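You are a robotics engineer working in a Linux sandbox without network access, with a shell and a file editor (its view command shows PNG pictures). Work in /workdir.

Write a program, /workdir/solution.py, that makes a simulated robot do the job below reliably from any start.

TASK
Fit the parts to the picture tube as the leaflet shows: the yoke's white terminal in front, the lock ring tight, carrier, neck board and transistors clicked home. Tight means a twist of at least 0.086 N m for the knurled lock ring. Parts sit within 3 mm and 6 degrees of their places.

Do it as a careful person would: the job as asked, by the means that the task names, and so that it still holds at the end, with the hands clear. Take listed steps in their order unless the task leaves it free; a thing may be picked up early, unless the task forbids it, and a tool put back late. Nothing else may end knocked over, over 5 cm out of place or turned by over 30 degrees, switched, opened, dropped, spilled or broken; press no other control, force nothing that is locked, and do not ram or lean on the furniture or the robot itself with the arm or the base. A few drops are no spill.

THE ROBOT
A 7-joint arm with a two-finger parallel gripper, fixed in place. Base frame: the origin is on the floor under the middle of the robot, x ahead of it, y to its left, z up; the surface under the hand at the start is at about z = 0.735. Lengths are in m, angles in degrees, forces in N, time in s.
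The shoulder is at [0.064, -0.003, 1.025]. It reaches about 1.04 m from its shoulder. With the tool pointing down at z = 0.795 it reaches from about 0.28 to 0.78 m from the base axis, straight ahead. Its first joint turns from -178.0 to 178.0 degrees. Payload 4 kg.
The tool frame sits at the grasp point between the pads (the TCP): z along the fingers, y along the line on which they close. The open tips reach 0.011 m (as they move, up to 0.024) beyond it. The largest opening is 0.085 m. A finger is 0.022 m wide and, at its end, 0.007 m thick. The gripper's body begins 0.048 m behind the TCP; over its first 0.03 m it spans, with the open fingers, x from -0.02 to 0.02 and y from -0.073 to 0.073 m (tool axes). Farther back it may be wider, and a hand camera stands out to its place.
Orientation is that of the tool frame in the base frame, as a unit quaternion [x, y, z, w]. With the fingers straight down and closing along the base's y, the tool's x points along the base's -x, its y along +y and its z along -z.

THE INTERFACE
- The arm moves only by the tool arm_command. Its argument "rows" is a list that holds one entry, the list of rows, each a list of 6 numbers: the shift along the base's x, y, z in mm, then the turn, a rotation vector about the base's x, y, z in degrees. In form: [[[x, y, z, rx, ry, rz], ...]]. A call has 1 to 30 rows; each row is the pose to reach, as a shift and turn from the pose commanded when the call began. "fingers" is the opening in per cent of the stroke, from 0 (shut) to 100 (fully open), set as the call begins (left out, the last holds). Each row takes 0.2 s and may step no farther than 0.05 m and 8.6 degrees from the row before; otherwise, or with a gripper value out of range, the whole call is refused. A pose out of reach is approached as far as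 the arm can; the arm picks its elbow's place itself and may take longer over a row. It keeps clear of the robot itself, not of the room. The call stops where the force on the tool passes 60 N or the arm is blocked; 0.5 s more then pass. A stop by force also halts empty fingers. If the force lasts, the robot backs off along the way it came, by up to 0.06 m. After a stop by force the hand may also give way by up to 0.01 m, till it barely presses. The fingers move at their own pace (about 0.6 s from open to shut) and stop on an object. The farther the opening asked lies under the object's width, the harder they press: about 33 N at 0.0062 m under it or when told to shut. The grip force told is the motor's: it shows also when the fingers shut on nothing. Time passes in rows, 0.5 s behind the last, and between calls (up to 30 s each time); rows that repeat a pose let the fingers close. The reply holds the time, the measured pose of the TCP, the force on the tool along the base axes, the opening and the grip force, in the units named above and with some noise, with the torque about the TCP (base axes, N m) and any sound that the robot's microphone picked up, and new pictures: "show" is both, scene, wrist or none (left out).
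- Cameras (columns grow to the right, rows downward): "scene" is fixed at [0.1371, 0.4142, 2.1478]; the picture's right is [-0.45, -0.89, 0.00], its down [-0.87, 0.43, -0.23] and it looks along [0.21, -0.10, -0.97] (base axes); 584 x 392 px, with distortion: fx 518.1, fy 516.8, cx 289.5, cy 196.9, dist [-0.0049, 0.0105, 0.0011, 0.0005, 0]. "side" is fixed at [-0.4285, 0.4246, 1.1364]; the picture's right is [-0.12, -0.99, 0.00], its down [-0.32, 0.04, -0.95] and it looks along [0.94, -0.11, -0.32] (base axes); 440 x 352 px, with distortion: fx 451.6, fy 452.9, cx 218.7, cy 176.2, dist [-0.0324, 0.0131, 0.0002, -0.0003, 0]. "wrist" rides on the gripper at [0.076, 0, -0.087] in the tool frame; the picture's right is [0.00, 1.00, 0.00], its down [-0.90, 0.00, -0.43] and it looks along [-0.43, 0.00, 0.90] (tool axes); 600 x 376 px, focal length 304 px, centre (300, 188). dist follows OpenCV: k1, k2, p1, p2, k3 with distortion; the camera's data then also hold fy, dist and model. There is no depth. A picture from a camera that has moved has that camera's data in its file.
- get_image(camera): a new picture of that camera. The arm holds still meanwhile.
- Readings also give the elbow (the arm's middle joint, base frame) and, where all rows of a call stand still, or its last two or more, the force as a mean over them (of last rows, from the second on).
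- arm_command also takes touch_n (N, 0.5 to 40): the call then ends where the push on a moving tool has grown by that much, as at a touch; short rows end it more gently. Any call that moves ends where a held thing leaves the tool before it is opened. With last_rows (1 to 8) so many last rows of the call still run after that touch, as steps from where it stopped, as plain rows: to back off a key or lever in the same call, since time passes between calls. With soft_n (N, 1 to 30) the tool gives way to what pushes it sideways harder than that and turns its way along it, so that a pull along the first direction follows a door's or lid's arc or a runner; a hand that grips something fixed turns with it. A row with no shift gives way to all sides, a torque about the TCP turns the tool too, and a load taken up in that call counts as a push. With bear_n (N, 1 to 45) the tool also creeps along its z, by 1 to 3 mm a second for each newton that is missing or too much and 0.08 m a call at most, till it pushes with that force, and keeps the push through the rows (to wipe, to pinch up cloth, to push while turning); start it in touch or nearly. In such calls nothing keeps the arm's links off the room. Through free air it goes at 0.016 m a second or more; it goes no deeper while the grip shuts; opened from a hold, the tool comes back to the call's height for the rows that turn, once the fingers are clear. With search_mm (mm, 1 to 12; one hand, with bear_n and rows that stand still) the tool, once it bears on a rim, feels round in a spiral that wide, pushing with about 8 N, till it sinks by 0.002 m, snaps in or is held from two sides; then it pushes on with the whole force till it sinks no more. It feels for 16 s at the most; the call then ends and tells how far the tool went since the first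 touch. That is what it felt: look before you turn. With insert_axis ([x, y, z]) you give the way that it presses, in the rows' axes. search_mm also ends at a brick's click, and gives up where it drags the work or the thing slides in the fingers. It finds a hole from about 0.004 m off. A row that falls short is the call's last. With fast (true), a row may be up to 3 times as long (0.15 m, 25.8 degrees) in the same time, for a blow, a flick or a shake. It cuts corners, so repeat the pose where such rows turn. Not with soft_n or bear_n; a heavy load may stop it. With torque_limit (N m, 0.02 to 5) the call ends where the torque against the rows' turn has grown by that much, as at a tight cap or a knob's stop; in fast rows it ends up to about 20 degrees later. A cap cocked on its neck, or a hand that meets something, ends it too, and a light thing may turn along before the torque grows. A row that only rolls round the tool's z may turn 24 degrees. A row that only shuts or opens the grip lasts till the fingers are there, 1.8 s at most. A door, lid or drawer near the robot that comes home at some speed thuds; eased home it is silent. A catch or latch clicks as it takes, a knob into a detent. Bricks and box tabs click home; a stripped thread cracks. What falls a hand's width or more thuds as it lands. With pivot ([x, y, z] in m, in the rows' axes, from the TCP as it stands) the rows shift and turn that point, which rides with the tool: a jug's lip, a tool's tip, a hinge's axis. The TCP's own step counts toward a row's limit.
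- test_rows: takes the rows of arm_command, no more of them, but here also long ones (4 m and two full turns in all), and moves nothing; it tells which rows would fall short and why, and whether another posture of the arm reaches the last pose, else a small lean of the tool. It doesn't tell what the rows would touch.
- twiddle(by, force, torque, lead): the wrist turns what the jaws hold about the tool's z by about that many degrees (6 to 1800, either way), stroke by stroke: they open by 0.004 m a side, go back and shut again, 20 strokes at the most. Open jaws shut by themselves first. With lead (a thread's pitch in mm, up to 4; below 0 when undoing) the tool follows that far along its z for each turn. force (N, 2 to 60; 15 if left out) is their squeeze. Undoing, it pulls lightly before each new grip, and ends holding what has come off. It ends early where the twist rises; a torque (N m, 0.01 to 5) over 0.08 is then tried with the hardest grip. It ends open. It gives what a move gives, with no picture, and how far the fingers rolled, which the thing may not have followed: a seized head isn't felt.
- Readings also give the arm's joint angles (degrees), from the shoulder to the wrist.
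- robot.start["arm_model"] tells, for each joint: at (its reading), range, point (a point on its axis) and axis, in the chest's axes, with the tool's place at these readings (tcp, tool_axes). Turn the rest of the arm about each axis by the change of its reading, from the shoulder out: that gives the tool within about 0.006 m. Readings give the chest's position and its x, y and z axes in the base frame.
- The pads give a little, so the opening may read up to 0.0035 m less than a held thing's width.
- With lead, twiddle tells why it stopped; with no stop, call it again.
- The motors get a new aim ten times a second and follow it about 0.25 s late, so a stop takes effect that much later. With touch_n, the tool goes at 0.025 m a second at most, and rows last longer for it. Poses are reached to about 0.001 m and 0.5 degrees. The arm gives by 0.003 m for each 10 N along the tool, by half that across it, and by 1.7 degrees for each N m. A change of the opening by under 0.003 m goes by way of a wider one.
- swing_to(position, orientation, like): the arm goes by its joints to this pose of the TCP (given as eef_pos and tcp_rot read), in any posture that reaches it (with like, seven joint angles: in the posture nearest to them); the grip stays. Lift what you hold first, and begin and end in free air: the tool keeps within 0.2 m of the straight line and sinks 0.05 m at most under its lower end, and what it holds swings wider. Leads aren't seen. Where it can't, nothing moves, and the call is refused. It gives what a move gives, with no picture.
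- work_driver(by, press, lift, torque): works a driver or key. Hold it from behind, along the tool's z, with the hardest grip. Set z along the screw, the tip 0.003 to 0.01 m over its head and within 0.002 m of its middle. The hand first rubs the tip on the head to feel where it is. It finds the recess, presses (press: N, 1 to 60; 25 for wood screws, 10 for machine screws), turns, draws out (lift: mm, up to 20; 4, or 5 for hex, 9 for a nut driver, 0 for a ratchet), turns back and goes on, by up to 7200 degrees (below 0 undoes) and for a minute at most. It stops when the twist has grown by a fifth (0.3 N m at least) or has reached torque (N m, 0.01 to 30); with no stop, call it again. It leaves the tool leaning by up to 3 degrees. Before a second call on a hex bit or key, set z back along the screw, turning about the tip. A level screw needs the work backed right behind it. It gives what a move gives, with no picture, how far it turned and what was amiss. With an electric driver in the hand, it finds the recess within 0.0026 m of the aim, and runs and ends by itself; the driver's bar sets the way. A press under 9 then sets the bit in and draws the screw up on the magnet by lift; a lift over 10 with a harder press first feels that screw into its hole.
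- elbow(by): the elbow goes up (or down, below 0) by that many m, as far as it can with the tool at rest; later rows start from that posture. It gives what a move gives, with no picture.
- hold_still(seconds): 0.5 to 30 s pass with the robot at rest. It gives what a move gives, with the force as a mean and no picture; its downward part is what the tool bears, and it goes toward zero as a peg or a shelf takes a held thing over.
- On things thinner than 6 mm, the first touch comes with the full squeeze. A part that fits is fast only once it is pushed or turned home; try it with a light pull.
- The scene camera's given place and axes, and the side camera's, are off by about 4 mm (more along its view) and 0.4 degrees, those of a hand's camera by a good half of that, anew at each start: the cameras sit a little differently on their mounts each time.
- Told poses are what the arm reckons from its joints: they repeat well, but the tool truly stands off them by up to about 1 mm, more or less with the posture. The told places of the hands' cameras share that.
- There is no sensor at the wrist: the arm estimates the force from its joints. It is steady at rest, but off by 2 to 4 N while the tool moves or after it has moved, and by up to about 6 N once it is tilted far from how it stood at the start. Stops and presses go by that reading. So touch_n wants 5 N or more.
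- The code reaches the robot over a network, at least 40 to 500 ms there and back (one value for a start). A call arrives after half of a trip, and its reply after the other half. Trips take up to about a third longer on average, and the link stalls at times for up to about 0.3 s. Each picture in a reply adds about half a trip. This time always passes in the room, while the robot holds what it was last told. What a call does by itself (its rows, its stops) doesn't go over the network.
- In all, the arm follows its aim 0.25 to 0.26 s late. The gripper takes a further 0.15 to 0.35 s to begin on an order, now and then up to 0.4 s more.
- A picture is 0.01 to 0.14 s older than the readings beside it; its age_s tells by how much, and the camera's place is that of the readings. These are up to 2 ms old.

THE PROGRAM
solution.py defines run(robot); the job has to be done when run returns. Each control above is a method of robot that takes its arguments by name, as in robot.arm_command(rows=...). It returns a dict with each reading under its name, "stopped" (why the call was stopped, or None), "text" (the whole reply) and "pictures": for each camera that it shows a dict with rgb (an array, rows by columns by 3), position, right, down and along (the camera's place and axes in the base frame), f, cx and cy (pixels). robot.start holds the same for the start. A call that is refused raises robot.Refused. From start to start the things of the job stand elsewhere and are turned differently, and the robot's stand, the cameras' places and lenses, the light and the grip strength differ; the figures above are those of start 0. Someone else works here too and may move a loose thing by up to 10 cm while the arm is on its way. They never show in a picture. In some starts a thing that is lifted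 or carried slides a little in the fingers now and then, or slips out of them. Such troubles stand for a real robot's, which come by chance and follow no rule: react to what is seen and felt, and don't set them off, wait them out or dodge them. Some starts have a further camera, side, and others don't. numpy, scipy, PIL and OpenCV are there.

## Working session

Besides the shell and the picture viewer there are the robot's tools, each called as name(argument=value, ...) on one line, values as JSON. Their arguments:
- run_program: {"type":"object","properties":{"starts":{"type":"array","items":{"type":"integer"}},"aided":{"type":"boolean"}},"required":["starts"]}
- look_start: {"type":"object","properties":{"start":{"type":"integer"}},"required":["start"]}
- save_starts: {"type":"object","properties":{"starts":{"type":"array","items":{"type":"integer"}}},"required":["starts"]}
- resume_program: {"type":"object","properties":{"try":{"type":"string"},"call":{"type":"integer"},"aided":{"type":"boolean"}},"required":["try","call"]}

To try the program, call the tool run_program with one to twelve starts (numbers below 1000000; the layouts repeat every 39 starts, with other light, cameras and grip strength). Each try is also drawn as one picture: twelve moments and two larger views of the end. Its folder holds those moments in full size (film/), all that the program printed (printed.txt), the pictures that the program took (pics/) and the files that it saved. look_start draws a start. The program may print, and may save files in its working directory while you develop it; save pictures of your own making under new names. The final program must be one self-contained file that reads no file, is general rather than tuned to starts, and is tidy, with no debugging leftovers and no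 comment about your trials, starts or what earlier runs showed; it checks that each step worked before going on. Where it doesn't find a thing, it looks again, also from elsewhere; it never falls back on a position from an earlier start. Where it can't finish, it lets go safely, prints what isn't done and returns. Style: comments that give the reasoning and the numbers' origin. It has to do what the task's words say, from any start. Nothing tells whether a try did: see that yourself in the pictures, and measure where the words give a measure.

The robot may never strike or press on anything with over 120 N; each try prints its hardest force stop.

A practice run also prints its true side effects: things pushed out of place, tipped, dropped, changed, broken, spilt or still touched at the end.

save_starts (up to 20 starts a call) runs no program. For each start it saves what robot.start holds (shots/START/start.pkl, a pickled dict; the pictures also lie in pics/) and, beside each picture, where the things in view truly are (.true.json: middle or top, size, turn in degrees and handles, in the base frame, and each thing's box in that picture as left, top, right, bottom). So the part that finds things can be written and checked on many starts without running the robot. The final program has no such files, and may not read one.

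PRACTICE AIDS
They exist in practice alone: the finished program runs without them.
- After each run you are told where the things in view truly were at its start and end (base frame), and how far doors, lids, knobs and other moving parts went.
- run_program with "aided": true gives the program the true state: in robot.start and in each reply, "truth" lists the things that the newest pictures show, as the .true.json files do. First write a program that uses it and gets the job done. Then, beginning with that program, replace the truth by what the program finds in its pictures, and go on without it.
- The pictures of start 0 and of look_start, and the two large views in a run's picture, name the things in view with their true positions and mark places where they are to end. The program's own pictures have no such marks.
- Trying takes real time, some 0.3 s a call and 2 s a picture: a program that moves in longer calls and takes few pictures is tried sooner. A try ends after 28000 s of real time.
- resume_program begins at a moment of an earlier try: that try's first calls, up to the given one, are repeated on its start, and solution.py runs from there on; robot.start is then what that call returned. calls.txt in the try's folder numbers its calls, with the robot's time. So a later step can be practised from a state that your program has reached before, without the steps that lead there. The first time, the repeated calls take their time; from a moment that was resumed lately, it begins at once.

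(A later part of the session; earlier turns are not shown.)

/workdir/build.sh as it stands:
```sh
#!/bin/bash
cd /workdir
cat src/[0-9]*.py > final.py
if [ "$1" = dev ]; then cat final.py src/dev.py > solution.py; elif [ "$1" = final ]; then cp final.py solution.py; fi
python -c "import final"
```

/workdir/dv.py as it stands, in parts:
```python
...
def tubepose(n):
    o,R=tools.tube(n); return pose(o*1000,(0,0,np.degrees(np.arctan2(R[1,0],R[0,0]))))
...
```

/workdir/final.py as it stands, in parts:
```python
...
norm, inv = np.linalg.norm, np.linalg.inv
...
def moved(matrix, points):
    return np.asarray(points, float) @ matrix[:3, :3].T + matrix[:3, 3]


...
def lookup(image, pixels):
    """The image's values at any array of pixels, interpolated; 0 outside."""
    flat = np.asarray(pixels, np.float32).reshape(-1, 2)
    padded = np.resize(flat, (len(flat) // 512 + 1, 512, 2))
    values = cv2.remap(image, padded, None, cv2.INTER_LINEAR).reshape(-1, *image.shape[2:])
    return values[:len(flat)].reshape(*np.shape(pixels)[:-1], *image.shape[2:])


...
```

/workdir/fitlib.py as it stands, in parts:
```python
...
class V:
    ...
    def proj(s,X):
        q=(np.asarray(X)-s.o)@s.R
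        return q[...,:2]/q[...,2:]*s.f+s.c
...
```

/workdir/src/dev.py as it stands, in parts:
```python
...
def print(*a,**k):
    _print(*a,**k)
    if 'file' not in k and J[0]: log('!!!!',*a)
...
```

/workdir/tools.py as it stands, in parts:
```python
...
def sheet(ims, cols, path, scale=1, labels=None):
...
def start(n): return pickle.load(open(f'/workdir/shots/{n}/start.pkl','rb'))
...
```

View /workdir/tmp/a.png

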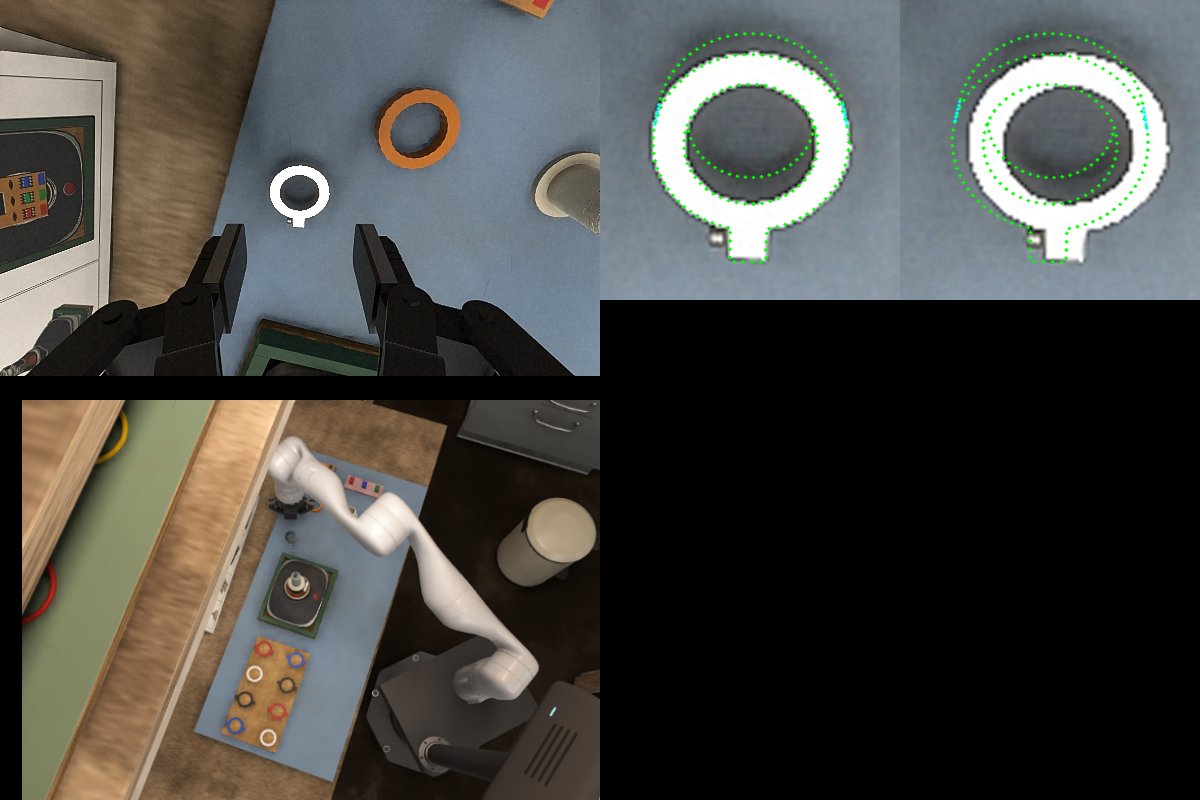

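```bash
cd /workdir && python - <<'E'
from dv import *
f=sorted(glob.glob('runs/017_start0/film/*'))[-1]
a=np.array(tools.Image.open(f).convert('RGB')); print(a.shape)
ims=[a]+[tools.start(n)['pictures']['scene']['rgb'] for n in (25,29,38)]
sheet(ims,2,'tmp/a.png',1.25)
for n in (0,25,29,38): print(n,moved(inv(tubepose(n)),np.array(tools.start(n)['pictures']['scene']['position'])*1000), list(tools.start(n)['pictures']))
E
```

```text
(400, 640, 3)
0 [-316.13 -165.84 2147.8 ] ['scene', 'wrist', 'side']
25 [-202.87 -218.71 2200.9 ] ['scene', 'wrist', 'side']
29 [ 350.94 -220.55 2192.7 ] ['scene', 'wrist', 'side']
38 [ -46.53 -132.94 2191.  ] ['scene', 'wrist', 'side']
```

View /workdir/tmp/a.png

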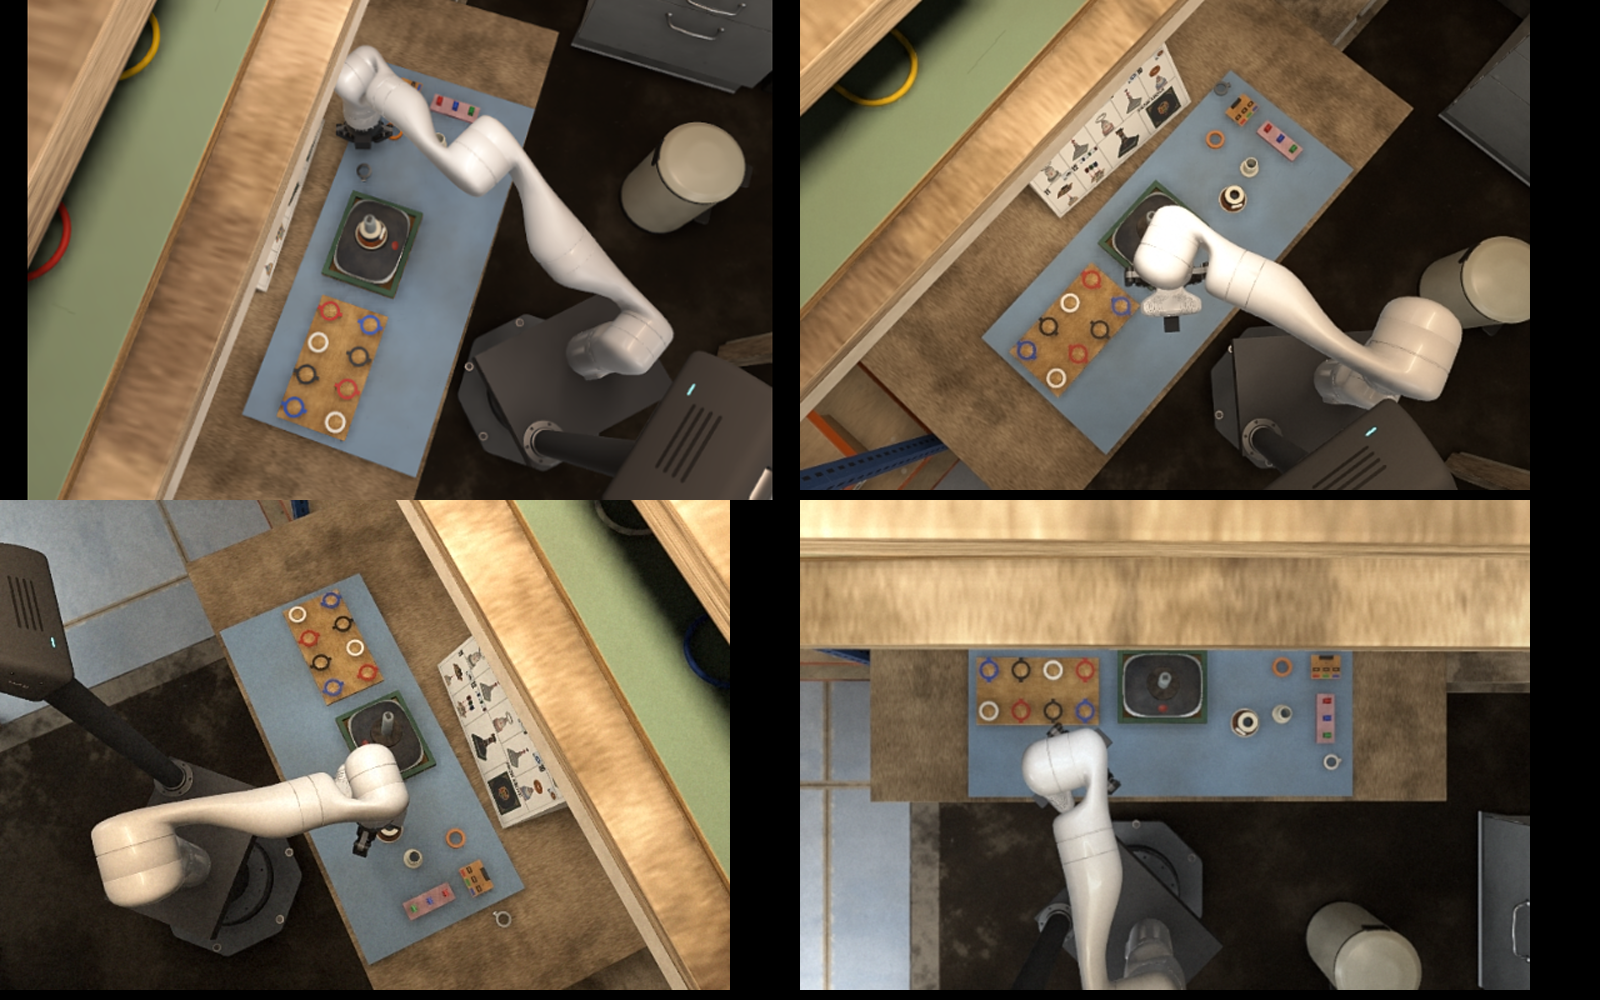

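```bash
cd /workdir && python - <<'E'
from dv import *
ims=[]
for n in (0,25,29,38):
    p=tools.start(n)['pictures']['scene']; T=tubepose(n)
    ys=np.arange(700,-300,-2.); xs=np.arange(-350,350,2.)
    P=moved(T,np.stack([*np.meshgrid(xs,ys),np.full((len(ys),len(xs)),746.)],-1))/1000
    im=lookup(p['rgb'],tools.proj(p,P))
    for y in range(-200,700,100): cv2.putText(im,str(y),(2,(700-y)//2+4),0,0.4,(0,255,255),1); im[(700-y)//2,30:45]=(0,255,255)
    ims.append(im)
sheet(ims,4,'tmp/a.png',1.1)
a=np.array(tools.Image.open(sorted(glob.glob('runs/017_start0/film/*'))[-1]).convert('RGB'))
sheet([a[0:160,200:400]],1,'tmp/b.png',4)
E
```

```text
(no output)
```

View /workdir/tmp/a.png

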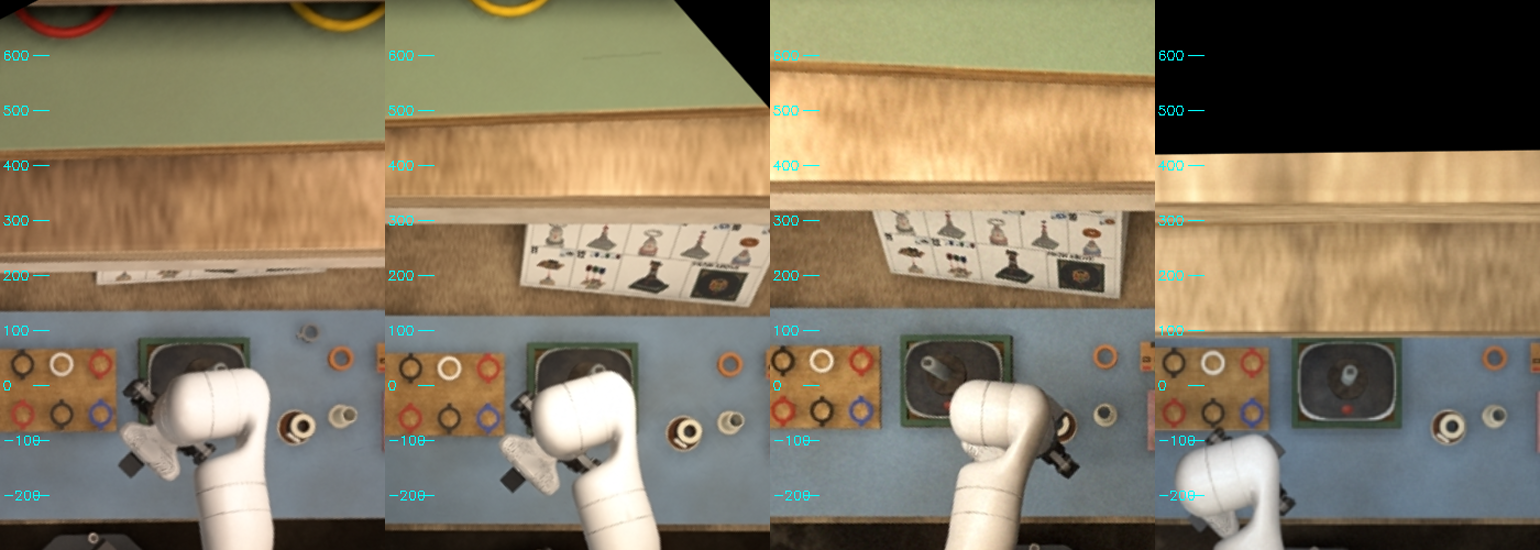

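View /workdir/tmp/b.png

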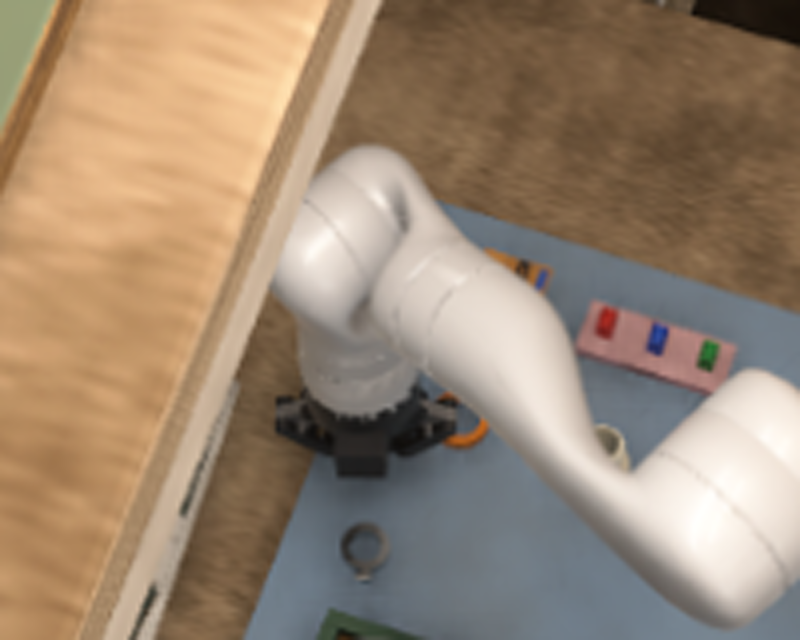

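```bash
cd /workdir && ./build.sh dev
```

```text
(no output)
```

run_program(starts=[43,45,55,67,73,58,62,69,72,74,75,77], aided=true)

```text
start 43: the program ran to its end; ended at 1205 s after 373 calls; force stops 0; side effects: none; picture: runs/018_start43/film.png
truly, at the start (base frame, m): picture tube middle [0.408, 0.451, 0.848], turned -45.0 degrees; deflection yoke middle [0.482, 0.263, 0.769], turned -80.0 degrees; yoke clamp middle [0.693, 0.118, 0.748], turned -179.0 degrees; black magnet ring middle [0.213, 0.694, 0.765], turned -45.0 degrees; black magnet ring middle [0.199, 0.581, 0.765], turned -45.0 degrees; white spacer ring middle [0.1, 0.68, 0.765], turned -45.0 degrees; red magnet ring middle [0.312, 0.596, 0.765], turned -45.0 degrees; red magnet ring middle [0.15, 0.631, 0.765], turned -45.0 degrees; white spacer ring middle [0.263, 0.645, 0.765], turned -45.0 degrees; blue magnet ring middle [0.249, 0.532, 0.765], turned -45.0 degrees; blue magnet ring middle [0.164, 0.744, 0.765], turned -45.0 degrees; ring carrier middle [0.555, 0.219, 0.767], turned -45.0 degrees; knurled lock ring middle [0.605, 0.293, 0.751], turned 134.0 degrees; neck board middle [0.685, 0.234, 0.757], turned 92.0 degrees; red gun transistor middle [0.643, 0.17, 0.765], turned -45.0 degrees; green gun transistor middle [0.59, 0.116, 0.765], turned -45.0 degrees
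truly, at the end (base frame, m): picture tube middle [0.408, 0.451, 0.848], turned -45.0 degrees; deflection yoke middle [0.408, 0.451, 0.861], turned -45.0 degrees; yoke clamp middle [0.41, 0.448, 0.889], turned -45.0 degrees; black magnet ring middle [0.408, 0.45, 0.903], turned -45.0 degrees; black magnet ring middle [0.408, 0.451, 0.9], turned -45.0 degrees; white spacer ring middle [0.408, 0.451, 0.906], turned -135.0 degrees; red magnet ring middle [0.408, 0.451, 0.909], turned -45.0 degrees; red magnet ring middle [0.408, 0.451, 0.912], turned -45.0 degrees; white spacer ring middle [0.408, 0.451, 0.915], turned -45.0 degrees; blue magnet ring middle [0.408, 0.451, 0.921], turned -45.0 degrees; blue magnet ring middle [0.408, 0.45, 0.918], turned -45.0 degrees; ring carrier middle [0.408, 0.451, 0.915], turned 30.0 degrees; knurled lock ring middle [0.408, 0.451, 0.927], turned 122.0 degrees; neck board middle [0.408, 0.451, 0.953], turned -45.0 degrees; red gun transistor middle [0.388, 0.462, 0.968], turned 135.0 degrees; green gun transistor middle [0.404, 0.446, 0.969], turned 135.0 degrees
blue transistor: the tube has been moved
blue transistor: the tube was not found
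blue transistor: the tube was not found
blue transistor: the tube was not found
blue transistor: the tube has been moved
blue transistor: the tube has been moved
blue transistor: the tube has been moved
blue transistor: the tube has been moved
blue transistor: the tube has been moved
blue transistor: it needs a new grip
Stopped: ten attempts failed. Not done: blue transistor

start 45: the program ran to its end; ended at 553 s after 96 calls; force stops 0; side effects: none; picture: runs/018_start45/film.png
truly, at the start (base frame, m): picture tube middle [0.443, 0.345, 0.848], turned -45.0 degrees; deflection yoke middle [0.518, 0.157, 0.769], turned -80.0 degrees; yoke clamp middle [0.724, 0.262, 0.749], turned 166.0 degrees; black magnet ring middle [0.249, 0.588, 0.765], turned -45.0 degrees; black magnet ring middle [0.235, 0.475, 0.765], turned -45.0 degrees; white spacer ring middle [0.136, 0.574, 0.765], turned -45.0 degrees; red magnet ring middle [0.348, 0.489, 0.765], turned -45.0 degrees; red magnet ring middle [0.185, 0.525, 0.765], turned -45.0 degrees; white spacer ring middle [0.298, 0.539, 0.765], turned -45.0 degrees; blue magnet ring middle [0.284, 0.426, 0.765], turned -45.0 degrees; blue magnet ring middle [0.199, 0.638, 0.765], turned -45.0 degrees; ring carrier middle [0.59, 0.113, 0.767], turned -45.0 degrees; knurled lock ring middle [0.665, 0.187, 0.751], turned -45.0 degrees; neck board middle [0.755, 0.112, 0.757], turned 121.0 degrees; red gun transistor middle [0.679, 0.064, 0.765], turned -45.0 degrees; green gun transistor middle [0.625, 0.01, 0.765], turned -45.0 degrees
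truly, at the end (base frame, m): picture tube middle [0.443, 0.345, 0.848], turned -45.0 degrees; deflection yoke middle [0.444, 0.345, 0.861], turned -45.0 degrees; yoke clamp middle [0.724, 0.262, 0.749], turned 166.0 degrees; black magnet ring middle [0.249, 0.588, 0.765], turned -45.0 degrees; black magnet ring middle [0.235, 0.475, 0.765], turned -45.0 degrees; white spacer ring middle [0.136, 0.574, 0.765], turned -45.0 degrees; red magnet ring middle [0.348, 0.489, 0.765], turned -45.0 degrees; red magnet ring middle [0.185, 0.525, 0.765], turned -45.0 degrees; white spacer ring middle [0.298, 0.539, 0.765], turned -45.0 degrees; blue magnet ring middle [0.284, 0.426, 0.765], turned -45.0 degrees; blue magnet ring middle [0.199, 0.638, 0.765], turned -45.0 degrees; ring carrier middle [0.59, 0.113, 0.767], turned -45.0 degrees; knurled lock ring middle [0.665, 0.187, 0.751], turned -45.0 degrees; neck board middle [0.755, 0.112, 0.757], turned 121.0 degrees; red gun transistor middle [0.679, 0.064, 0.765], turned -45.0 degrees; green gun transistor middle [0.625, 0.01, 0.765], turned -45.0 degrees
clamp: a pose was out of reach
clamp: a pose was out of reach
clamp: a pose was out of reach
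clamp: a pose was out of reach
clamp: a pose was out of reach
clamp: a pose was out of reach
clamp: a pose was out of reach
clamp: a pose was out of reach
clamp: a pose was out of reach
clamp: a pose was out of reach
Stopped: ten attempts failed. Not done: clamp, carrier, black magnet ring, black magnet ring, white spacer, red magnet ring, red magnet ring, white spacer, blue magnet ring, blue magnet ring, lock ring, neck board, red transistor, green transistor, blue transistor

start 55: the program ran to its end; ended at 827 s after 274 calls; force stops 0; side effects: none; picture: runs/018_start55/film.png
truly, at the start (base frame, m): picture tube middle [0.549, 0.38, 0.848], turned -45.0 degrees; deflection yoke middle [0.624, 0.193, 0.769], turned -80.0 degrees; yoke clamp middle [0.805, 0.011, 0.747], turned -37.0 degrees; black magnet ring middle [0.355, 0.624, 0.765], turned -45.0 degrees; black magnet ring middle [0.341, 0.511, 0.765], turned -45.0 degrees; white spacer ring middle [0.242, 0.61, 0.765], turned -45.0 degrees; red magnet ring middle [0.454, 0.525, 0.765], turned -45.0 degrees; red magnet ring middle [0.291, 0.56, 0.765], turned -45.0 degrees; white spacer ring middle [0.404, 0.574, 0.765], turned -45.0 degrees; blue magnet ring middle [0.39, 0.461, 0.765], turned -45.0 degrees; blue magnet ring middle [0.305, 0.673, 0.765], turned -45.0 degrees; ring carrier middle [0.696, 0.148, 0.767], turned -45.0 degrees; knurled lock ring middle [0.786, 0.234, 0.751], turned 107.0 degrees; neck board middle [0.839, 0.154, 0.757], turned -45.0 degrees; red gun transistor middle [0.785, 0.099, 0.765], turned -45.0 degrees; green gun transistor middle [0.731, 0.046, 0.765], turned -45.0 degrees
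truly, at the end (base frame, m): picture tube middle [0.549, 0.38, 0.848], turned -45.0 degrees; deflection yoke middle [0.549, 0.38, 0.861], turned -45.0 degrees; yoke clamp middle [0.552, 0.378, 0.889], turned -45.0 degrees; black magnet ring middle [0.549, 0.38, 0.9], turned -42.0 degrees; black magnet ring middle [0.55, 0.38, 0.903], turned -46.0 degrees; white spacer ring middle [0.549, 0.38, 0.906], turned 45.0 degrees; red magnet ring middle [0.549, 0.38, 0.912], turned -45.0 degrees; red magnet ring middle [0.549, 0.38, 0.909], turned -45.0 degrees; white spacer ring middle [0.549, 0.38, 0.915], turned -45.0 degrees; blue magnet ring middle [0.549, 0.38, 0.921], turned -46.0 degrees; blue magnet ring middle [0.55, 0.38, 0.918], turned -45.0 degrees; ring carrier middle [0.549, 0.38, 0.915], turned 45.0 degrees; knurled lock ring middle [0.549, 0.38, 0.927], turned 127.0 degrees; neck board middle [0.549, 0.38, 0.953], turned -45.0 degrees; red gun transistor middle [0.529, 0.392, 0.968], turned -45.0 degrees; green gun transistor middle [0.545, 0.376, 0.968], turned 134.0 degrees
black magnet ring: it does not sit right

start 67: the program ran to its end; ended at 3865 s after 442 calls; force stops 0; side effects: none; picture: runs/018_start67/film.png
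truly, at the start (base frame, m): picture tube middle [0.535, 0.388, 0.848], turned -45.0 degrees; deflection yoke middle [0.61, 0.201, 0.769], turned -80.0 degrees; yoke clamp middle [0.831, 0.061, 0.747], turned -83.0 degrees; black magnet ring middle [0.339, 0.631, 0.765], turned -45.0 degrees; black magnet ring middle [0.325, 0.518, 0.765], turned -45.0 degrees; white spacer ring middle [0.226, 0.616, 0.765], turned -45.0 degrees; red magnet ring middle [0.438, 0.533, 0.765], turned -45.0 degrees; red magnet ring middle [0.276, 0.567, 0.765], turned -45.0 degrees; white spacer ring middle [0.389, 0.582, 0.765], turned -45.0 degrees; blue magnet ring middle [0.375, 0.469, 0.765], turned -45.0 degrees; blue magnet ring middle [0.289, 0.68, 0.765], turned -45.0 degrees; ring carrier middle [0.683, 0.157, 0.767], turned -45.0 degrees; knurled lock ring middle [0.757, 0.232, 0.751], turned -45.0 degrees; neck board middle [0.826, 0.163, 0.757], turned -45.0 degrees; red gun transistor middle [0.771, 0.109, 0.765], turned -45.0 degrees; green gun transistor middle [0.718, 0.055, 0.765], turned -45.0 degrees
truly, at the end (base frame, m): picture tube middle [0.535, 0.388, 0.848], turned -45.0 degrees; deflection yoke middle [0.535, 0.388, 0.861], turned -45.0 degrees; yoke clamp middle [0.848, 0.063, 0.74], turned -80.0 degrees; black magnet ring middle [0.339, 0.631, 0.765], turned -45.0 degrees; black magnet ring middle [0.325, 0.518, 0.765], turned -45.0 degrees; white spacer ring middle [0.226, 0.616, 0.765], turned -45.0 degrees; red magnet ring middle [0.438, 0.533, 0.765], turned -45.0 degrees; red magnet ring middle [0.276, 0.567, 0.765], turned -45.0 degrees; white spacer ring middle [0.389, 0.582, 0.765], turned -45.0 degrees; blue magnet ring middle [0.375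, 0.469, 0.765], turned -45.0 degrees; blue magnet ring middle [0.289, 0.68, 0.765], turned -45.0 degrees; ring carrier middle [0.683, 0.157, 0.767], turned -45.0 degrees; knurled lock ring middle [0.757, 0.232, 0.751], turned -45.0 degrees; neck board middle [0.826, 0.163, 0.757], turned -45.0 degrees; red gun transistor middle [0.771, 0.109, 0.765], turned -45.0 degrees; green gun transistor middle [0.718, 0.055, 0.765], turned -45.0 degrees
clamp: the fingers did not close on it
clamp: no grip was found
clamp: no grip was found
clamp: no grip was found
clamp: no grip was found
clamp: no grip was found
clamp: no grip was found
clamp: no grip was found
clamp: no grip was found
clamp: no grip was found
Stopped: ten attempts failed. Not done: clamp, carrier, black magnet ring, black magnet ring, white spacer, red magnet ring, red magnet ring, white spacer, blue magnet ring, blue magnet ring, lock ring, neck board, red transistor, green transistor, blue transistor

start 73: the program ran to its end; ended at 846 s after 293 calls; force stops 0; side effects: none; picture: runs/018_start73/film.png
truly, at the start (base frame, m): picture tube middle [0.479, 0.309, 0.848], turned -45.0 degrees; deflection yoke middle [0.553, 0.122, 0.769], turned -80.0 degrees; yoke clamp middle [0.759, -0.033, 0.746], turned -93.0 degrees; black magnet ring middle [0.284, 0.553, 0.765], turned -45.0 degrees; black magnet ring middle [0.27, 0.44, 0.765], turned -45.0 degrees; white spacer ring middle [0.171, 0.539, 0.765], turned -45.0 degrees; red magnet ring middle [0.383, 0.454, 0.765], turned -45.0 degrees; red magnet ring middle [0.221, 0.489, 0.765], turned -45.0 degrees; white spacer ring middle [0.334, 0.503, 0.765], turned -45.0 degrees; blue magnet ring middle [0.32, 0.39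, 0.765], turned -45.0 degrees; blue magnet ring middle [0.235, 0.602, 0.765], turned -45.0 degrees; ring carrier middle [0.626, 0.077, 0.767], turned -45.0 degrees; knurled lock ring middle [0.702, 0.166, 0.751], turned 15.0 degrees; neck board middle [0.769, 0.083, 0.757], turned -45.0 degrees; red gun transistor middle [0.714, 0.028, 0.765], turned -45.0 degrees; green gun transistor middle [0.66, -0.025, 0.765], turned -45.0 degrees
truly, at the end (base frame, m): picture tube middle [0.479, 0.309, 0.848], turned -45.0 degrees; deflection yoke middle [0.479, 0.309, 0.861], turned -45.0 degrees; yoke clamp middle [0.482, 0.306, 0.889], turned -45.0 degrees; black magnet ring middle [0.479, 0.309, 0.9], turned -45.0 degrees; black magnet ring middle [0.479, 0.309, 0.903], turned -45.0 degrees; white spacer ring middle [0.479, 0.309, 0.906], turned 29.0 degrees; red magnet ring middle [0.479, 0.309, 0.912], turned -46.0 degrees; red magnet ring middle [0.479, 0.309, 0.909], turned -45.0 degrees; white spacer ring middle [0.479, 0.309, 0.915], turned -60.0 degrees; blue magnet ring middle [0.479, 0.309, 0.918], turned -45.0 degrees; blue magnet ring middle [0.479, 0.309, 0.921], turned -45.0 degrees; ring carrier middle [0.479, 0.309, 0.915], turned -60.0 degrees; knurled lock ring middle [0.479, 0.309, 0.927], turned -10.0 degrees; neck board middle [0.479, 0.309, 0.953], turned -45.0 degrees; red gun transistor middle [0.459, 0.32, 0.968], turned -45.0 degrees; green gun transistor middle [0.475, 0.304, 0.968], turned 135.0 degrees
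clamp: the fingers did not close on it

start 58: the program ran to its end; ended at 7226 s after 913 calls; force stops 0; side effects: none; picture: runs/018_start58/film.png
truly, at the start (base frame, m): picture tube middle [0.543, 0.383, 0.848], turned -45.0 degrees; deflection yoke middle [0.618, 0.196, 0.769], turned -80.0 degrees; yoke clamp middle [0.882, 0.204, 0.751], turned -180.0 degrees; black magnet ring middle [0.348, 0.626, 0.765], turned -45.0 degrees; black magnet ring middle [0.334, 0.513, 0.765], turned -45.0 degrees; white spacer ring middle [0.235, 0.612, 0.765], turned -45.0 degrees; red magnet ring middle [0.447, 0.528, 0.765], turned -45.0 degrees; red magnet ring middle [0.285, 0.563, 0.765], turned -45.0 degrees; white spacer ring middle [0.398, 0.577, 0.765], turned -45.0 degrees; blue magnet ring middle [0.384, 0.464, 0.765], turned -45.0 degrees; blue magnet ring middle [0.298, 0.676, 0.765], turned -45.0 degrees; ring carrier middle [0.691, 0.151, 0.767], turned -45.0 degrees; knurled lock ring middle [0.765, 0.226, 0.751], turned -45.0 degrees; neck board middle [0.833, 0.157, 0.757], turned -45.0 degrees; red gun transistor middle [0.779, 0.103, 0.765], turned -45.0 degrees; green gun transistor middle [0.726, 0.049, 0.765], turned -45.0 degrees
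truly, at the end (base frame, m): picture tube middle [0.543, 0.383, 0.848], turned -45.0 degrees; deflection yoke middle [0.543, 0.383, 0.861], turned -45.0 degrees; yoke clamp middle [0.546, 0.38, 0.889], turned -45.0 degrees; black magnet ring middle [0.543, 0.383, 0.9], turned -43.0 degrees; black magnet ring middle [0.543, 0.384, 0.903], turned -41.0 degrees; white spacer ring middle [0.235, 0.612, 0.765], turned -45.0 degrees; red magnet ring middle [0.447, 0.528, 0.765], turned -45.0 degrees; red magnet ring middle [0.285, 0.563, 0.765], turned -45.0 degrees; white spacer ring middle [0.398, 0.577, 0.765], turned -45.0 degrees; blue magnet ring middle [0.384, 0.464, 0.765], turned -45.0 degrees; blue magnet ring middle [0.298, 0.676, 0.765], turned -45.0 degrees; ring carrier middle [0.543, 0.383, 0.915], turned 45.0 degrees; knurled lock ring middle [0.765, 0.226, 0.751], turned -45.0 degrees; neck board middle [0.833, 0.157, 0.757], turned -45.0 degrees; red gun transistor middle [0.779, 0.103, 0.765], turned -45.0 degrees; green gun transistor middle [0.726, 0.049, 0.765], turned -45.0 degrees
black magnet ring: it does not sit right
black magnet ring: no grip was found
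black magnet ring: no grip was found
black magnet ring: no grip was found
black magnet ring: no grip was found
black magnet ring: no grip was found
black magnet ring: no grip was found
black magnet ring: no grip was found
black magnet ring: no grip was found
black magnet ring: no grip was found
Stopped: ten attempts failed. Not done: black magnet ring, white spacer, red magnet ring, red magnet ring, white spacer, blue magnet ring, blue magnet ring, lock ring, neck board, red transistor, green transistor, blue transistor

start 62: the program ran to its end; ended at 34 s after 12 calls; force stops 0; side effects: none; picture: runs/018_start62/film.png
truly, at the start (base frame, m): picture tube middle [0.507, -0.07, 0.848], turned -90.0 degrees; deflection yoke middle [0.427, -0.255, 0.769], turned -125.0 degrees; yoke clamp middle [0.641, -0.34, 0.751], turned 40.0 degrees; black magnet ring middle [0.542, 0.24, 0.765], turned -90.0 degrees; black magnet ring middle [0.452, 0.17, 0.765], turned -90.0 degrees; white spacer ring middle [0.452, 0.31, 0.765], turned -90.0 degrees; red magnet ring middle [0.542, 0.1, 0.765], turned -90.0 degrees; red magnet ring middle [0.452, 0.24, 0.765], turned -90.0 degrees; white spacer ring middle [0.542, 0.17, 0.765], turned -90.0 degrees; blue magnet ring middle [0.452, 0.1, 0.765], turned -90.0 degrees; blue magnet ring middle [0.542, 0.31, 0.765], turned -90.0 degrees; ring carrier middle [0.447, -0.338, 0.767], turned -90.0 degrees; knurled lock ring middle [0.552, -0.338, 0.751], turned -90.0 degrees; neck board middle [0.565, -0.437, 0.757], turned -79.0 degrees; red gun transistor middle [0.475, -0.435, 0.765], turned -90.0 degrees; green gun transistor middle [0.399, -0.435, 0.765], turned -90.0 degrees
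truly, at the end (base frame, m): picture tube middle [0.507, -0.07, 0.848], turned -90.0 degrees; deflection yoke middle [0.427, -0.255, 0.769], turned -125.0 degrees; yoke clamp middle [0.641, -0.34, 0.751], turned 40.0 degrees; black magnet ring middle [0.542, 0.24, 0.765], turned -90.0 degrees; black magnet ring middle [0.452, 0.17, 0.765], turned -90.0 degrees; white spacer ring middle [0.452, 0.31, 0.765], turned -90.0 degrees; red magnet ring middle [0.542, 0.1, 0.765], turned -90.0 degrees; red magnet ring middle [0.452, 0.24, 0.765], turned -90.0 degrees; white spacer ring middle [0.542, 0.17, 0.765], turned -90.0 degrees; blue magnet ring middle [0.452, 0.1, 0.765], turned -90.0 degrees; blue magnet ring middle [0.542, 0.31, 0.765], turned -90.0 degrees; ring carrier middle [0.447, -0.338, 0.767], turned -90.0 degrees; knurled lock ring middle [0.552, -0.338, 0.751], turned -90.0 degrees; neck board middle [0.565, -0.437, 0.757], turned -79.0 degrees; red gun transistor middle [0.475, -0.435, 0.765], turned -90.0 degrees; green gun transistor middle [0.399, -0.435, 0.765], turned -90.0 degrees
Stopped: the tube was not found. Not done: yoke, clamp, carrier, black magnet ring, black magnet ring, white spacer, red magnet ring, red magnet ring, white spacer, blue magnet ring, blue magnet ring, lock ring, neck board, red transistor, green transistor, blue transistor

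start 69: the program ran to its end; ended at 4798 s after 699 calls; force stops 0; side effects: none; picture: runs/018_start69/film.png
truly, at the start (base frame, m): picture tube middle [0.526, 0.318, 0.848], turned -46.0 degrees; deflection yoke middle [0.599, 0.13, 0.769], turned -81.0 degrees; yoke clamp middle [0.844, 0.153, 0.751], turned 86.0 degrees; black magnet ring middle [0.334, 0.564, 0.765], turned -46.0 degrees; black magnet ring middle [0.319, 0.451, 0.765], turned -46.0 degrees; white spacer ring middle [0.221, 0.551, 0.765], turned -46.0 degrees; red magnet ring middle [0.432, 0.464, 0.765], turned -46.0 degrees; red magnet ring middle [0.27, 0.501, 0.765], turned -46.0 degrees; white spacer ring middle [0.383, 0.514, 0.765], turned -46.0 degrees; blue magnet ring middle [0.368, 0.401, 0.765], turned -46.0 degrees; blue magnet ring middle [0.285, 0.614, 0.765], turned -46.0 degrees; ring carrier middle [0.671, 0.085, 0.767], turned -46.0 degrees; knurled lock ring middle [0.73, 0.148, 0.751], turned 43.0 degrees; neck board middle [0.814, 0.09, 0.757], turned -46.0 degrees; red gun transistor middle [0.759, 0.036, 0.765], turned -46.0 degrees; green gun transistor middle [0.705, -0.018, 0.765], turned -46.0 degrees
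truly, at the end (base frame, m): picture tube middle [0.526, 0.318, 0.848], turned -46.0 degrees; deflection yoke middle [0.527, 0.318, 0.861], turned -45.0 degrees; yoke clamp middle [0.529, 0.316, 0.889], turned -45.0 degrees; black magnet ring middle [0.526, 0.318, 0.9], turned -46.0 degrees; black magnet ring middle [0.526, 0.318, 0.903], turned -49.0 degrees; white spacer ring middle [0.526, 0.319, 0.906], turned 29.0 degrees; red magnet ring middle [0.526, 0.318, 0.912], turned -45.0 degrees; red magnet ring middle [0.526, 0.318, 0.909], turned -46.0 degrees; white spacer ring middle [0.526, 0.319, 0.915], turned -61.0 degrees; blue magnet ring middle [0.527, 0.318, 0.921], turned -46.0 degrees; blue magnet ring middle [0.527, 0.319, 0.918], turned -45.0 degrees; ring carrier middle [0.526, 0.318, 0.915], turned -61.0 degrees; knurled lock ring middle [0.526, 0.318, 0.927], turned 17.0 degrees; neck board middle [0.529, 0.321, 0.958], turned -46.0 degrees; red gun transistor middle [0.513, 0.336, 0.973], turned -45.0 degrees; green gun transistor middle [0.656, 0.093, 0.752], turned -108.0 degrees
clamp: it needs a new grip
green transistor: stopped in row 26: the held thing left the tool; the commanded pose is now the measured one
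green transistor: no grip was found
green transistor: no grip was found
green transistor: no grip was found
green transistor: no grip was found
green transistor: no grip was found
green transistor: no grip was found
green transistor: the fingers did not close on it
green transistor: no grip was found
green transistor: no grip was found
Stopped: ten attempts failed. Not done: green transistor, blue transistor

start 72: the program ran to its end; ended at 826 s after 269 calls; force stops 0; side effects: none; picture: runs/018_start72/film.png
truly, at the start (base frame, m): picture tube middle [0.5, 0.281, 0.848], turned -45.0 degrees; deflection yoke middle [0.572, 0.093, 0.769], turned -80.0 degrees; yoke clamp middle [0.814, 0.127, 0.751], turned -59.0 degrees; black magnet ring middle [0.307, 0.527, 0.765], turned -45.0 degrees; black magnet ring middle [0.292, 0.414, 0.765], turned -45.0 degrees; white spacer ring middle [0.194, 0.513, 0.765], turned -45.0 degrees; red magnet ring middle [0.405, 0.427, 0.765], turned -45.0 degrees; red magnet ring middle [0.243, 0.463, 0.765], turned -45.0 degrees; white spacer ring middle [0.356, 0.477, 0.765], turned -45.0 degrees; blue magnet ring middle [0.341, 0.364, 0.765], turned -45.0 degrees; blue magnet ring middle [0.258, 0.576, 0.765], turned -45.0 degrees; ring carrier middle [0.645, 0.048, 0.767], turned -45.0 degrees; knurled lock ring middle [0.723, 0.142, 0.751], turned -167.0 degrees; neck board middle [0.788, 0.052, 0.757], turned -45.0 degrees; red gun transistor middle [0.733, -0.002, 0.765], turned -45.0 degrees; green gun transistor middle [0.679, -0.055, 0.765], turned -45.0 degrees
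truly, at the end (base frame, m): picture tube middle [0.5, 0.281, 0.848], turned -45.0 degrees; deflection yoke middle [0.499, 0.281, 0.861], turned -46.0 degrees; yoke clamp middle [0.503, 0.278, 0.889], turned -46.0 degrees; black magnet ring middle [0.5, 0.282, 0.9], turned -46.0 degrees; black magnet ring middle [0.5, 0.282, 0.903], turned -46.0 degrees; white spacer ring middle [0.499, 0.281, 0.906], turned 29.0 degrees; red magnet ring middle [0.499, 0.281, 0.912], turned -46.0 degrees; red magnet ring middle [0.5, 0.281, 0.909], turned -46.0 degrees; white spacer ring middle [0.5, 0.281, 0.915], turned -61.0 degrees; blue magnet ring middle [0.499, 0.281, 0.918], turned -46.0 degrees; blue magnet ring middle [0.499, 0.281, 0.921], turned -46.0 degrees; ring carrier middle [0.5, 0.281, 0.915], turned 29.0 degrees; knurled lock ring middle [0.5, 0.281, 0.927], turned 164.0 degrees; neck board middle [0.5, 0.281, 0.953], turned -46.0 degrees; red gun transistor middle [0.48, 0.293, 0.968], turned -45.0 degrees; green gun transistor middle [0.495, 0.277, 0.968], turned 134.0 degrees

start 74: the program ran to its end; ended at 31 s after 12 calls; force stops 0; side effects: none; picture: runs/018_start74/film.png
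truly, at the start (base frame, m): picture tube middle [0.443, 0.415, 0.848], turned -45.0 degrees; deflection yoke middle [0.518, 0.228, 0.769], turned -80.0 degrees; yoke clamp middle [0.818, 0.192, 0.751], turned -147.0 degrees; black magnet ring middle [0.249, 0.659, 0.765], turned -45.0 degrees; black magnet ring middle [0.235, 0.546, 0.765], turned -45.0 degrees; white spacer ring middle [0.136, 0.645, 0.765], turned -45.0 degrees; red magnet ring middle [0.348, 0.56, 0.765], turned -45.0 degrees; red magnet ring middle [0.185, 0.595, 0.765], turned -45.0 degrees; white spacer ring middle [0.298, 0.61, 0.765], turned -45.0 degrees; blue magnet ring middle [0.284, 0.496, 0.765], turned -45.0 degrees; blue magnet ring middle [0.199, 0.709, 0.765], turned -45.0 degrees; ring carrier middle [0.59, 0.183, 0.767], turned -45.0 degrees; knurled lock ring middle [0.682, 0.248, 0.751], turned -36.0 degrees; neck board middle [0.733, 0.189, 0.757], turned -45.0 degrees; red gun transistor middle [0.679, 0.134, 0.765], turned -45.0 degrees; green gun transistor middle [0.625, 0.081, 0.765], turned -45.0 degrees
truly, at the end (base frame, m): picture tube middle [0.443, 0.415, 0.848], turned -45.0 degrees; deflection yoke middle [0.518, 0.228, 0.769], turned -80.0 degrees; yoke clamp middle [0.818, 0.192, 0.751], turned -147.0 degrees; black magnet ring middle [0.249, 0.659, 0.765], turned -45.0 degrees; black magnet ring middle [0.235, 0.546, 0.765], turned -45.0 degrees; white spacer ring middle [0.136, 0.645, 0.765], turned -45.0 degrees; red magnet ring middle [0.348, 0.56, 0.765], turned -45.0 degrees; red magnet ring middle [0.185, 0.595, 0.765], turned -45.0 degrees; white spacer ring middle [0.298, 0.61, 0.765], turned -45.0 degrees; blue magnet ring middle [0.284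, 0.496, 0.765], turned -45.0 degrees; blue magnet ring middle [0.199, 0.709, 0.765], turned -45.0 degrees; ring carrier middle [0.59, 0.183, 0.767], turned -45.0 degrees; knurled lock ring middle [0.682, 0.248, 0.751], turned -36.0 degrees; neck board middle [0.733, 0.189, 0.757], turned -45.0 degrees; red gun transistor middle [0.679, 0.134, 0.765], turned -45.0 degrees; green gun transistor middle [0.625, 0.081, 0.765], turned -45.0 degrees
Stopped: the tube was not found. Not done: yoke, clamp, carrier, black magnet ring, black magnet ring, white spacer, red magnet ring, red magnet ring, white spacer, blue magnet ring, blue magnet ring, lock ring, neck board, red transistor, green transistor, blue transistor

start 75: the program ran to its end; ended at 3798 s after 633 calls; force stops 0; side effects: none; picture: runs/018_start75/film.png
truly, at the start (base frame, m): picture tube middle [0.514, 0.274, 0.848], turned -45.0 degrees; deflection yoke middle [0.588, 0.087, 0.769], turned -80.0 degrees; yoke clamp middle [0.866, 0.085, 0.751], turned 52.0 degrees; black magnet ring middle [0.319, 0.518, 0.765], turned -45.0 degrees; black magnet ring middle [0.305, 0.405, 0.765], turned -45.0 degrees; white spacer ring middle [0.206, 0.504, 0.765], turned -45.0 degrees; red magnet ring middle [0.418, 0.419, 0.765], turned -45.0 degrees; red magnet ring middle [0.256, 0.454, 0.765], turned -45.0 degrees; white spacer ring middle [0.369, 0.468, 0.765], turned -45.0 degrees; blue magnet ring middle [0.355, 0.355, 0.765], turned -45.0 degrees; blue magnet ring middle [0.27, 0.567, 0.765], turned -45.0 degrees; ring carrier middle [0.661, 0.042, 0.767], turned -45.0 degrees; knurled lock ring middle [0.735, 0.116, 0.751], turned -45.0 degrees; neck board middle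 [0.804, 0.048, 0.757], turned -45.0 degrees; red gun transistor middle [0.75, -0.007, 0.765], turned -45.0 degrees; green gun transistor middle [0.696, -0.061, 0.765], turned -45.0 degrees
truly, at the end (base frame, m): picture tube middle [0.514, 0.274, 0.848], turned -45.0 degrees; deflection yoke middle [0.515, 0.274, 0.861], turned -45.0 degrees; yoke clamp middle [0.517, 0.271, 0.889], turned -36.0 degrees; black magnet ring middle [0.514, 0.274, 0.9], turned -45.0 degrees; black magnet ring middle [0.514, 0.274, 0.903], turned -45.0 degrees; white spacer ring middle [0.514, 0.273, 0.906], turned -60.0 degrees; red magnet ring middle [0.514, 0.274, 0.909], turned -45.0 degrees; white spacer ring middle [0.514, 0.274, 0.915], turned -60.0 degrees; blue magnet ring middle [0.514, 0.274, 0.921], turned -46.0 degrees; blue magnet ring middle [0.514, 0.274, 0.918], turned -45.0 degrees; ring carrier middle [0.514, 0.274, 0.915], turned -60.0 degrees; knurled lock ring middle [0.514, 0.274, 0.927], turned -71.0 degrees; neck board middle [0.514, 0.274, 0.953], turned -45.0 degrees; red gun transistor middle [0.494, 0.285, 0.968], turned -46.0 degrees; green gun transistor middle [0.605, 0.081, 0.753], turned 132.0 degrees; blue gun transistor middle [0.72, -0.036, 0.765], turned -44.0 degrees
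clamp: it does not sit right
green transistor: stopped in row 17: the held thing left the tool; the commanded pose is now the measured one
green transistor: a pose was out of reach
green transistor: a pose was out of reach
green transistor: a pose was out of reach
green transistor: a pose was out of reach
green transistor: a pose was out of reach
green transistor: a pose was out of reach
green transistor: a pose was out of reach
green transistor: a pose was out of reach
green transistor: no grip was found
Stopped: ten attempts failed. Not done: green transistor, blue transistor

start 77: the program ran to its end; ended at 800 s after 273 calls; force stops 0; side effects: none; picture: runs/018_start77/film.png
truly, at the start (base frame, m): picture tube middle [0.479, 0.38, 0.848], turned -45.0 degrees; deflection yoke middle [0.553, 0.193, 0.769], turned -80.0 degrees; yoke clamp middle [0.63, -0.008, 0.751], turned -31.0 degrees; black magnet ring middle [0.284, 0.624, 0.765], turned -45.0 degrees; black magnet ring middle [0.27, 0.511, 0.765], turned -45.0 degrees; white spacer ring middle [0.171, 0.61, 0.765], turned -45.0 degrees; red magnet ring middle [0.383, 0.525, 0.765], turned -45.0 degrees; red magnet ring middle [0.22, 0.56, 0.765], turned -45.0 degrees; white spacer ring middle [0.334, 0.574, 0.765], turned -45.0 degrees; blue magnet ring middle [0.319, 0.461, 0.765], turned -45.0 degrees; blue magnet ring middle [0.234, 0.673, 0.765], turned -45.0 degrees; ring carrier middle [0.626, 0.148, 0.767], turned -45.0 degrees; knurled lock ring middle [0.7, 0.222, 0.751], turned -45.0 degrees; neck board middle [0.769, 0.154, 0.757], turned -45.0 degrees; red gun transistor middle [0.714, 0.099, 0.765], turned -45.0 degrees; green gun transistor middle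 [0.66, 0.046, 0.765], turned -45.0 degrees
truly, at the end (base frame, m): picture tube middle [0.479, 0.38, 0.848], turned -45.0 degrees; deflection yoke middle [0.479, 0.38, 0.861], turned -45.0 degrees; yoke clamp middle [0.481, 0.377, 0.889], turned -45.0 degrees; black magnet ring middle [0.478, 0.38, 0.9], turned -46.0 degrees; black magnet ring middle [0.478, 0.38, 0.903], turned -46.0 degrees; white spacer ring middle [0.478, 0.38, 0.906], turned 45.0 degrees; red magnet ring middle [0.479, 0.379, 0.909], turned -45.0 degrees; red magnet ring middle [0.479, 0.38, 0.912], turned -46.0 degrees; white spacer ring middle [0.479, 0.38, 0.915], turned -46.0 degrees; blue magnet ring middle [0.479, 0.38, 0.918], turned -46.0 degrees; blue magnet ring middle [0.479, 0.38, 0.921], turned -46.0 degrees; ring carrier middle [0.479, 0.38, 0.915], turned 45.0 degrees; knurled lock ring middle [0.479, 0.38, 0.927], turned -58.0 degrees; neck board middle [0.479, 0.38, 0.953], turned -45.0 degrees; red gun transistor middle [0.459, 0.391, 0.968], turned -45.0 degrees; green gun transistor middle [0.475, 0.375, 0.968], turned 135.0 degrees
```

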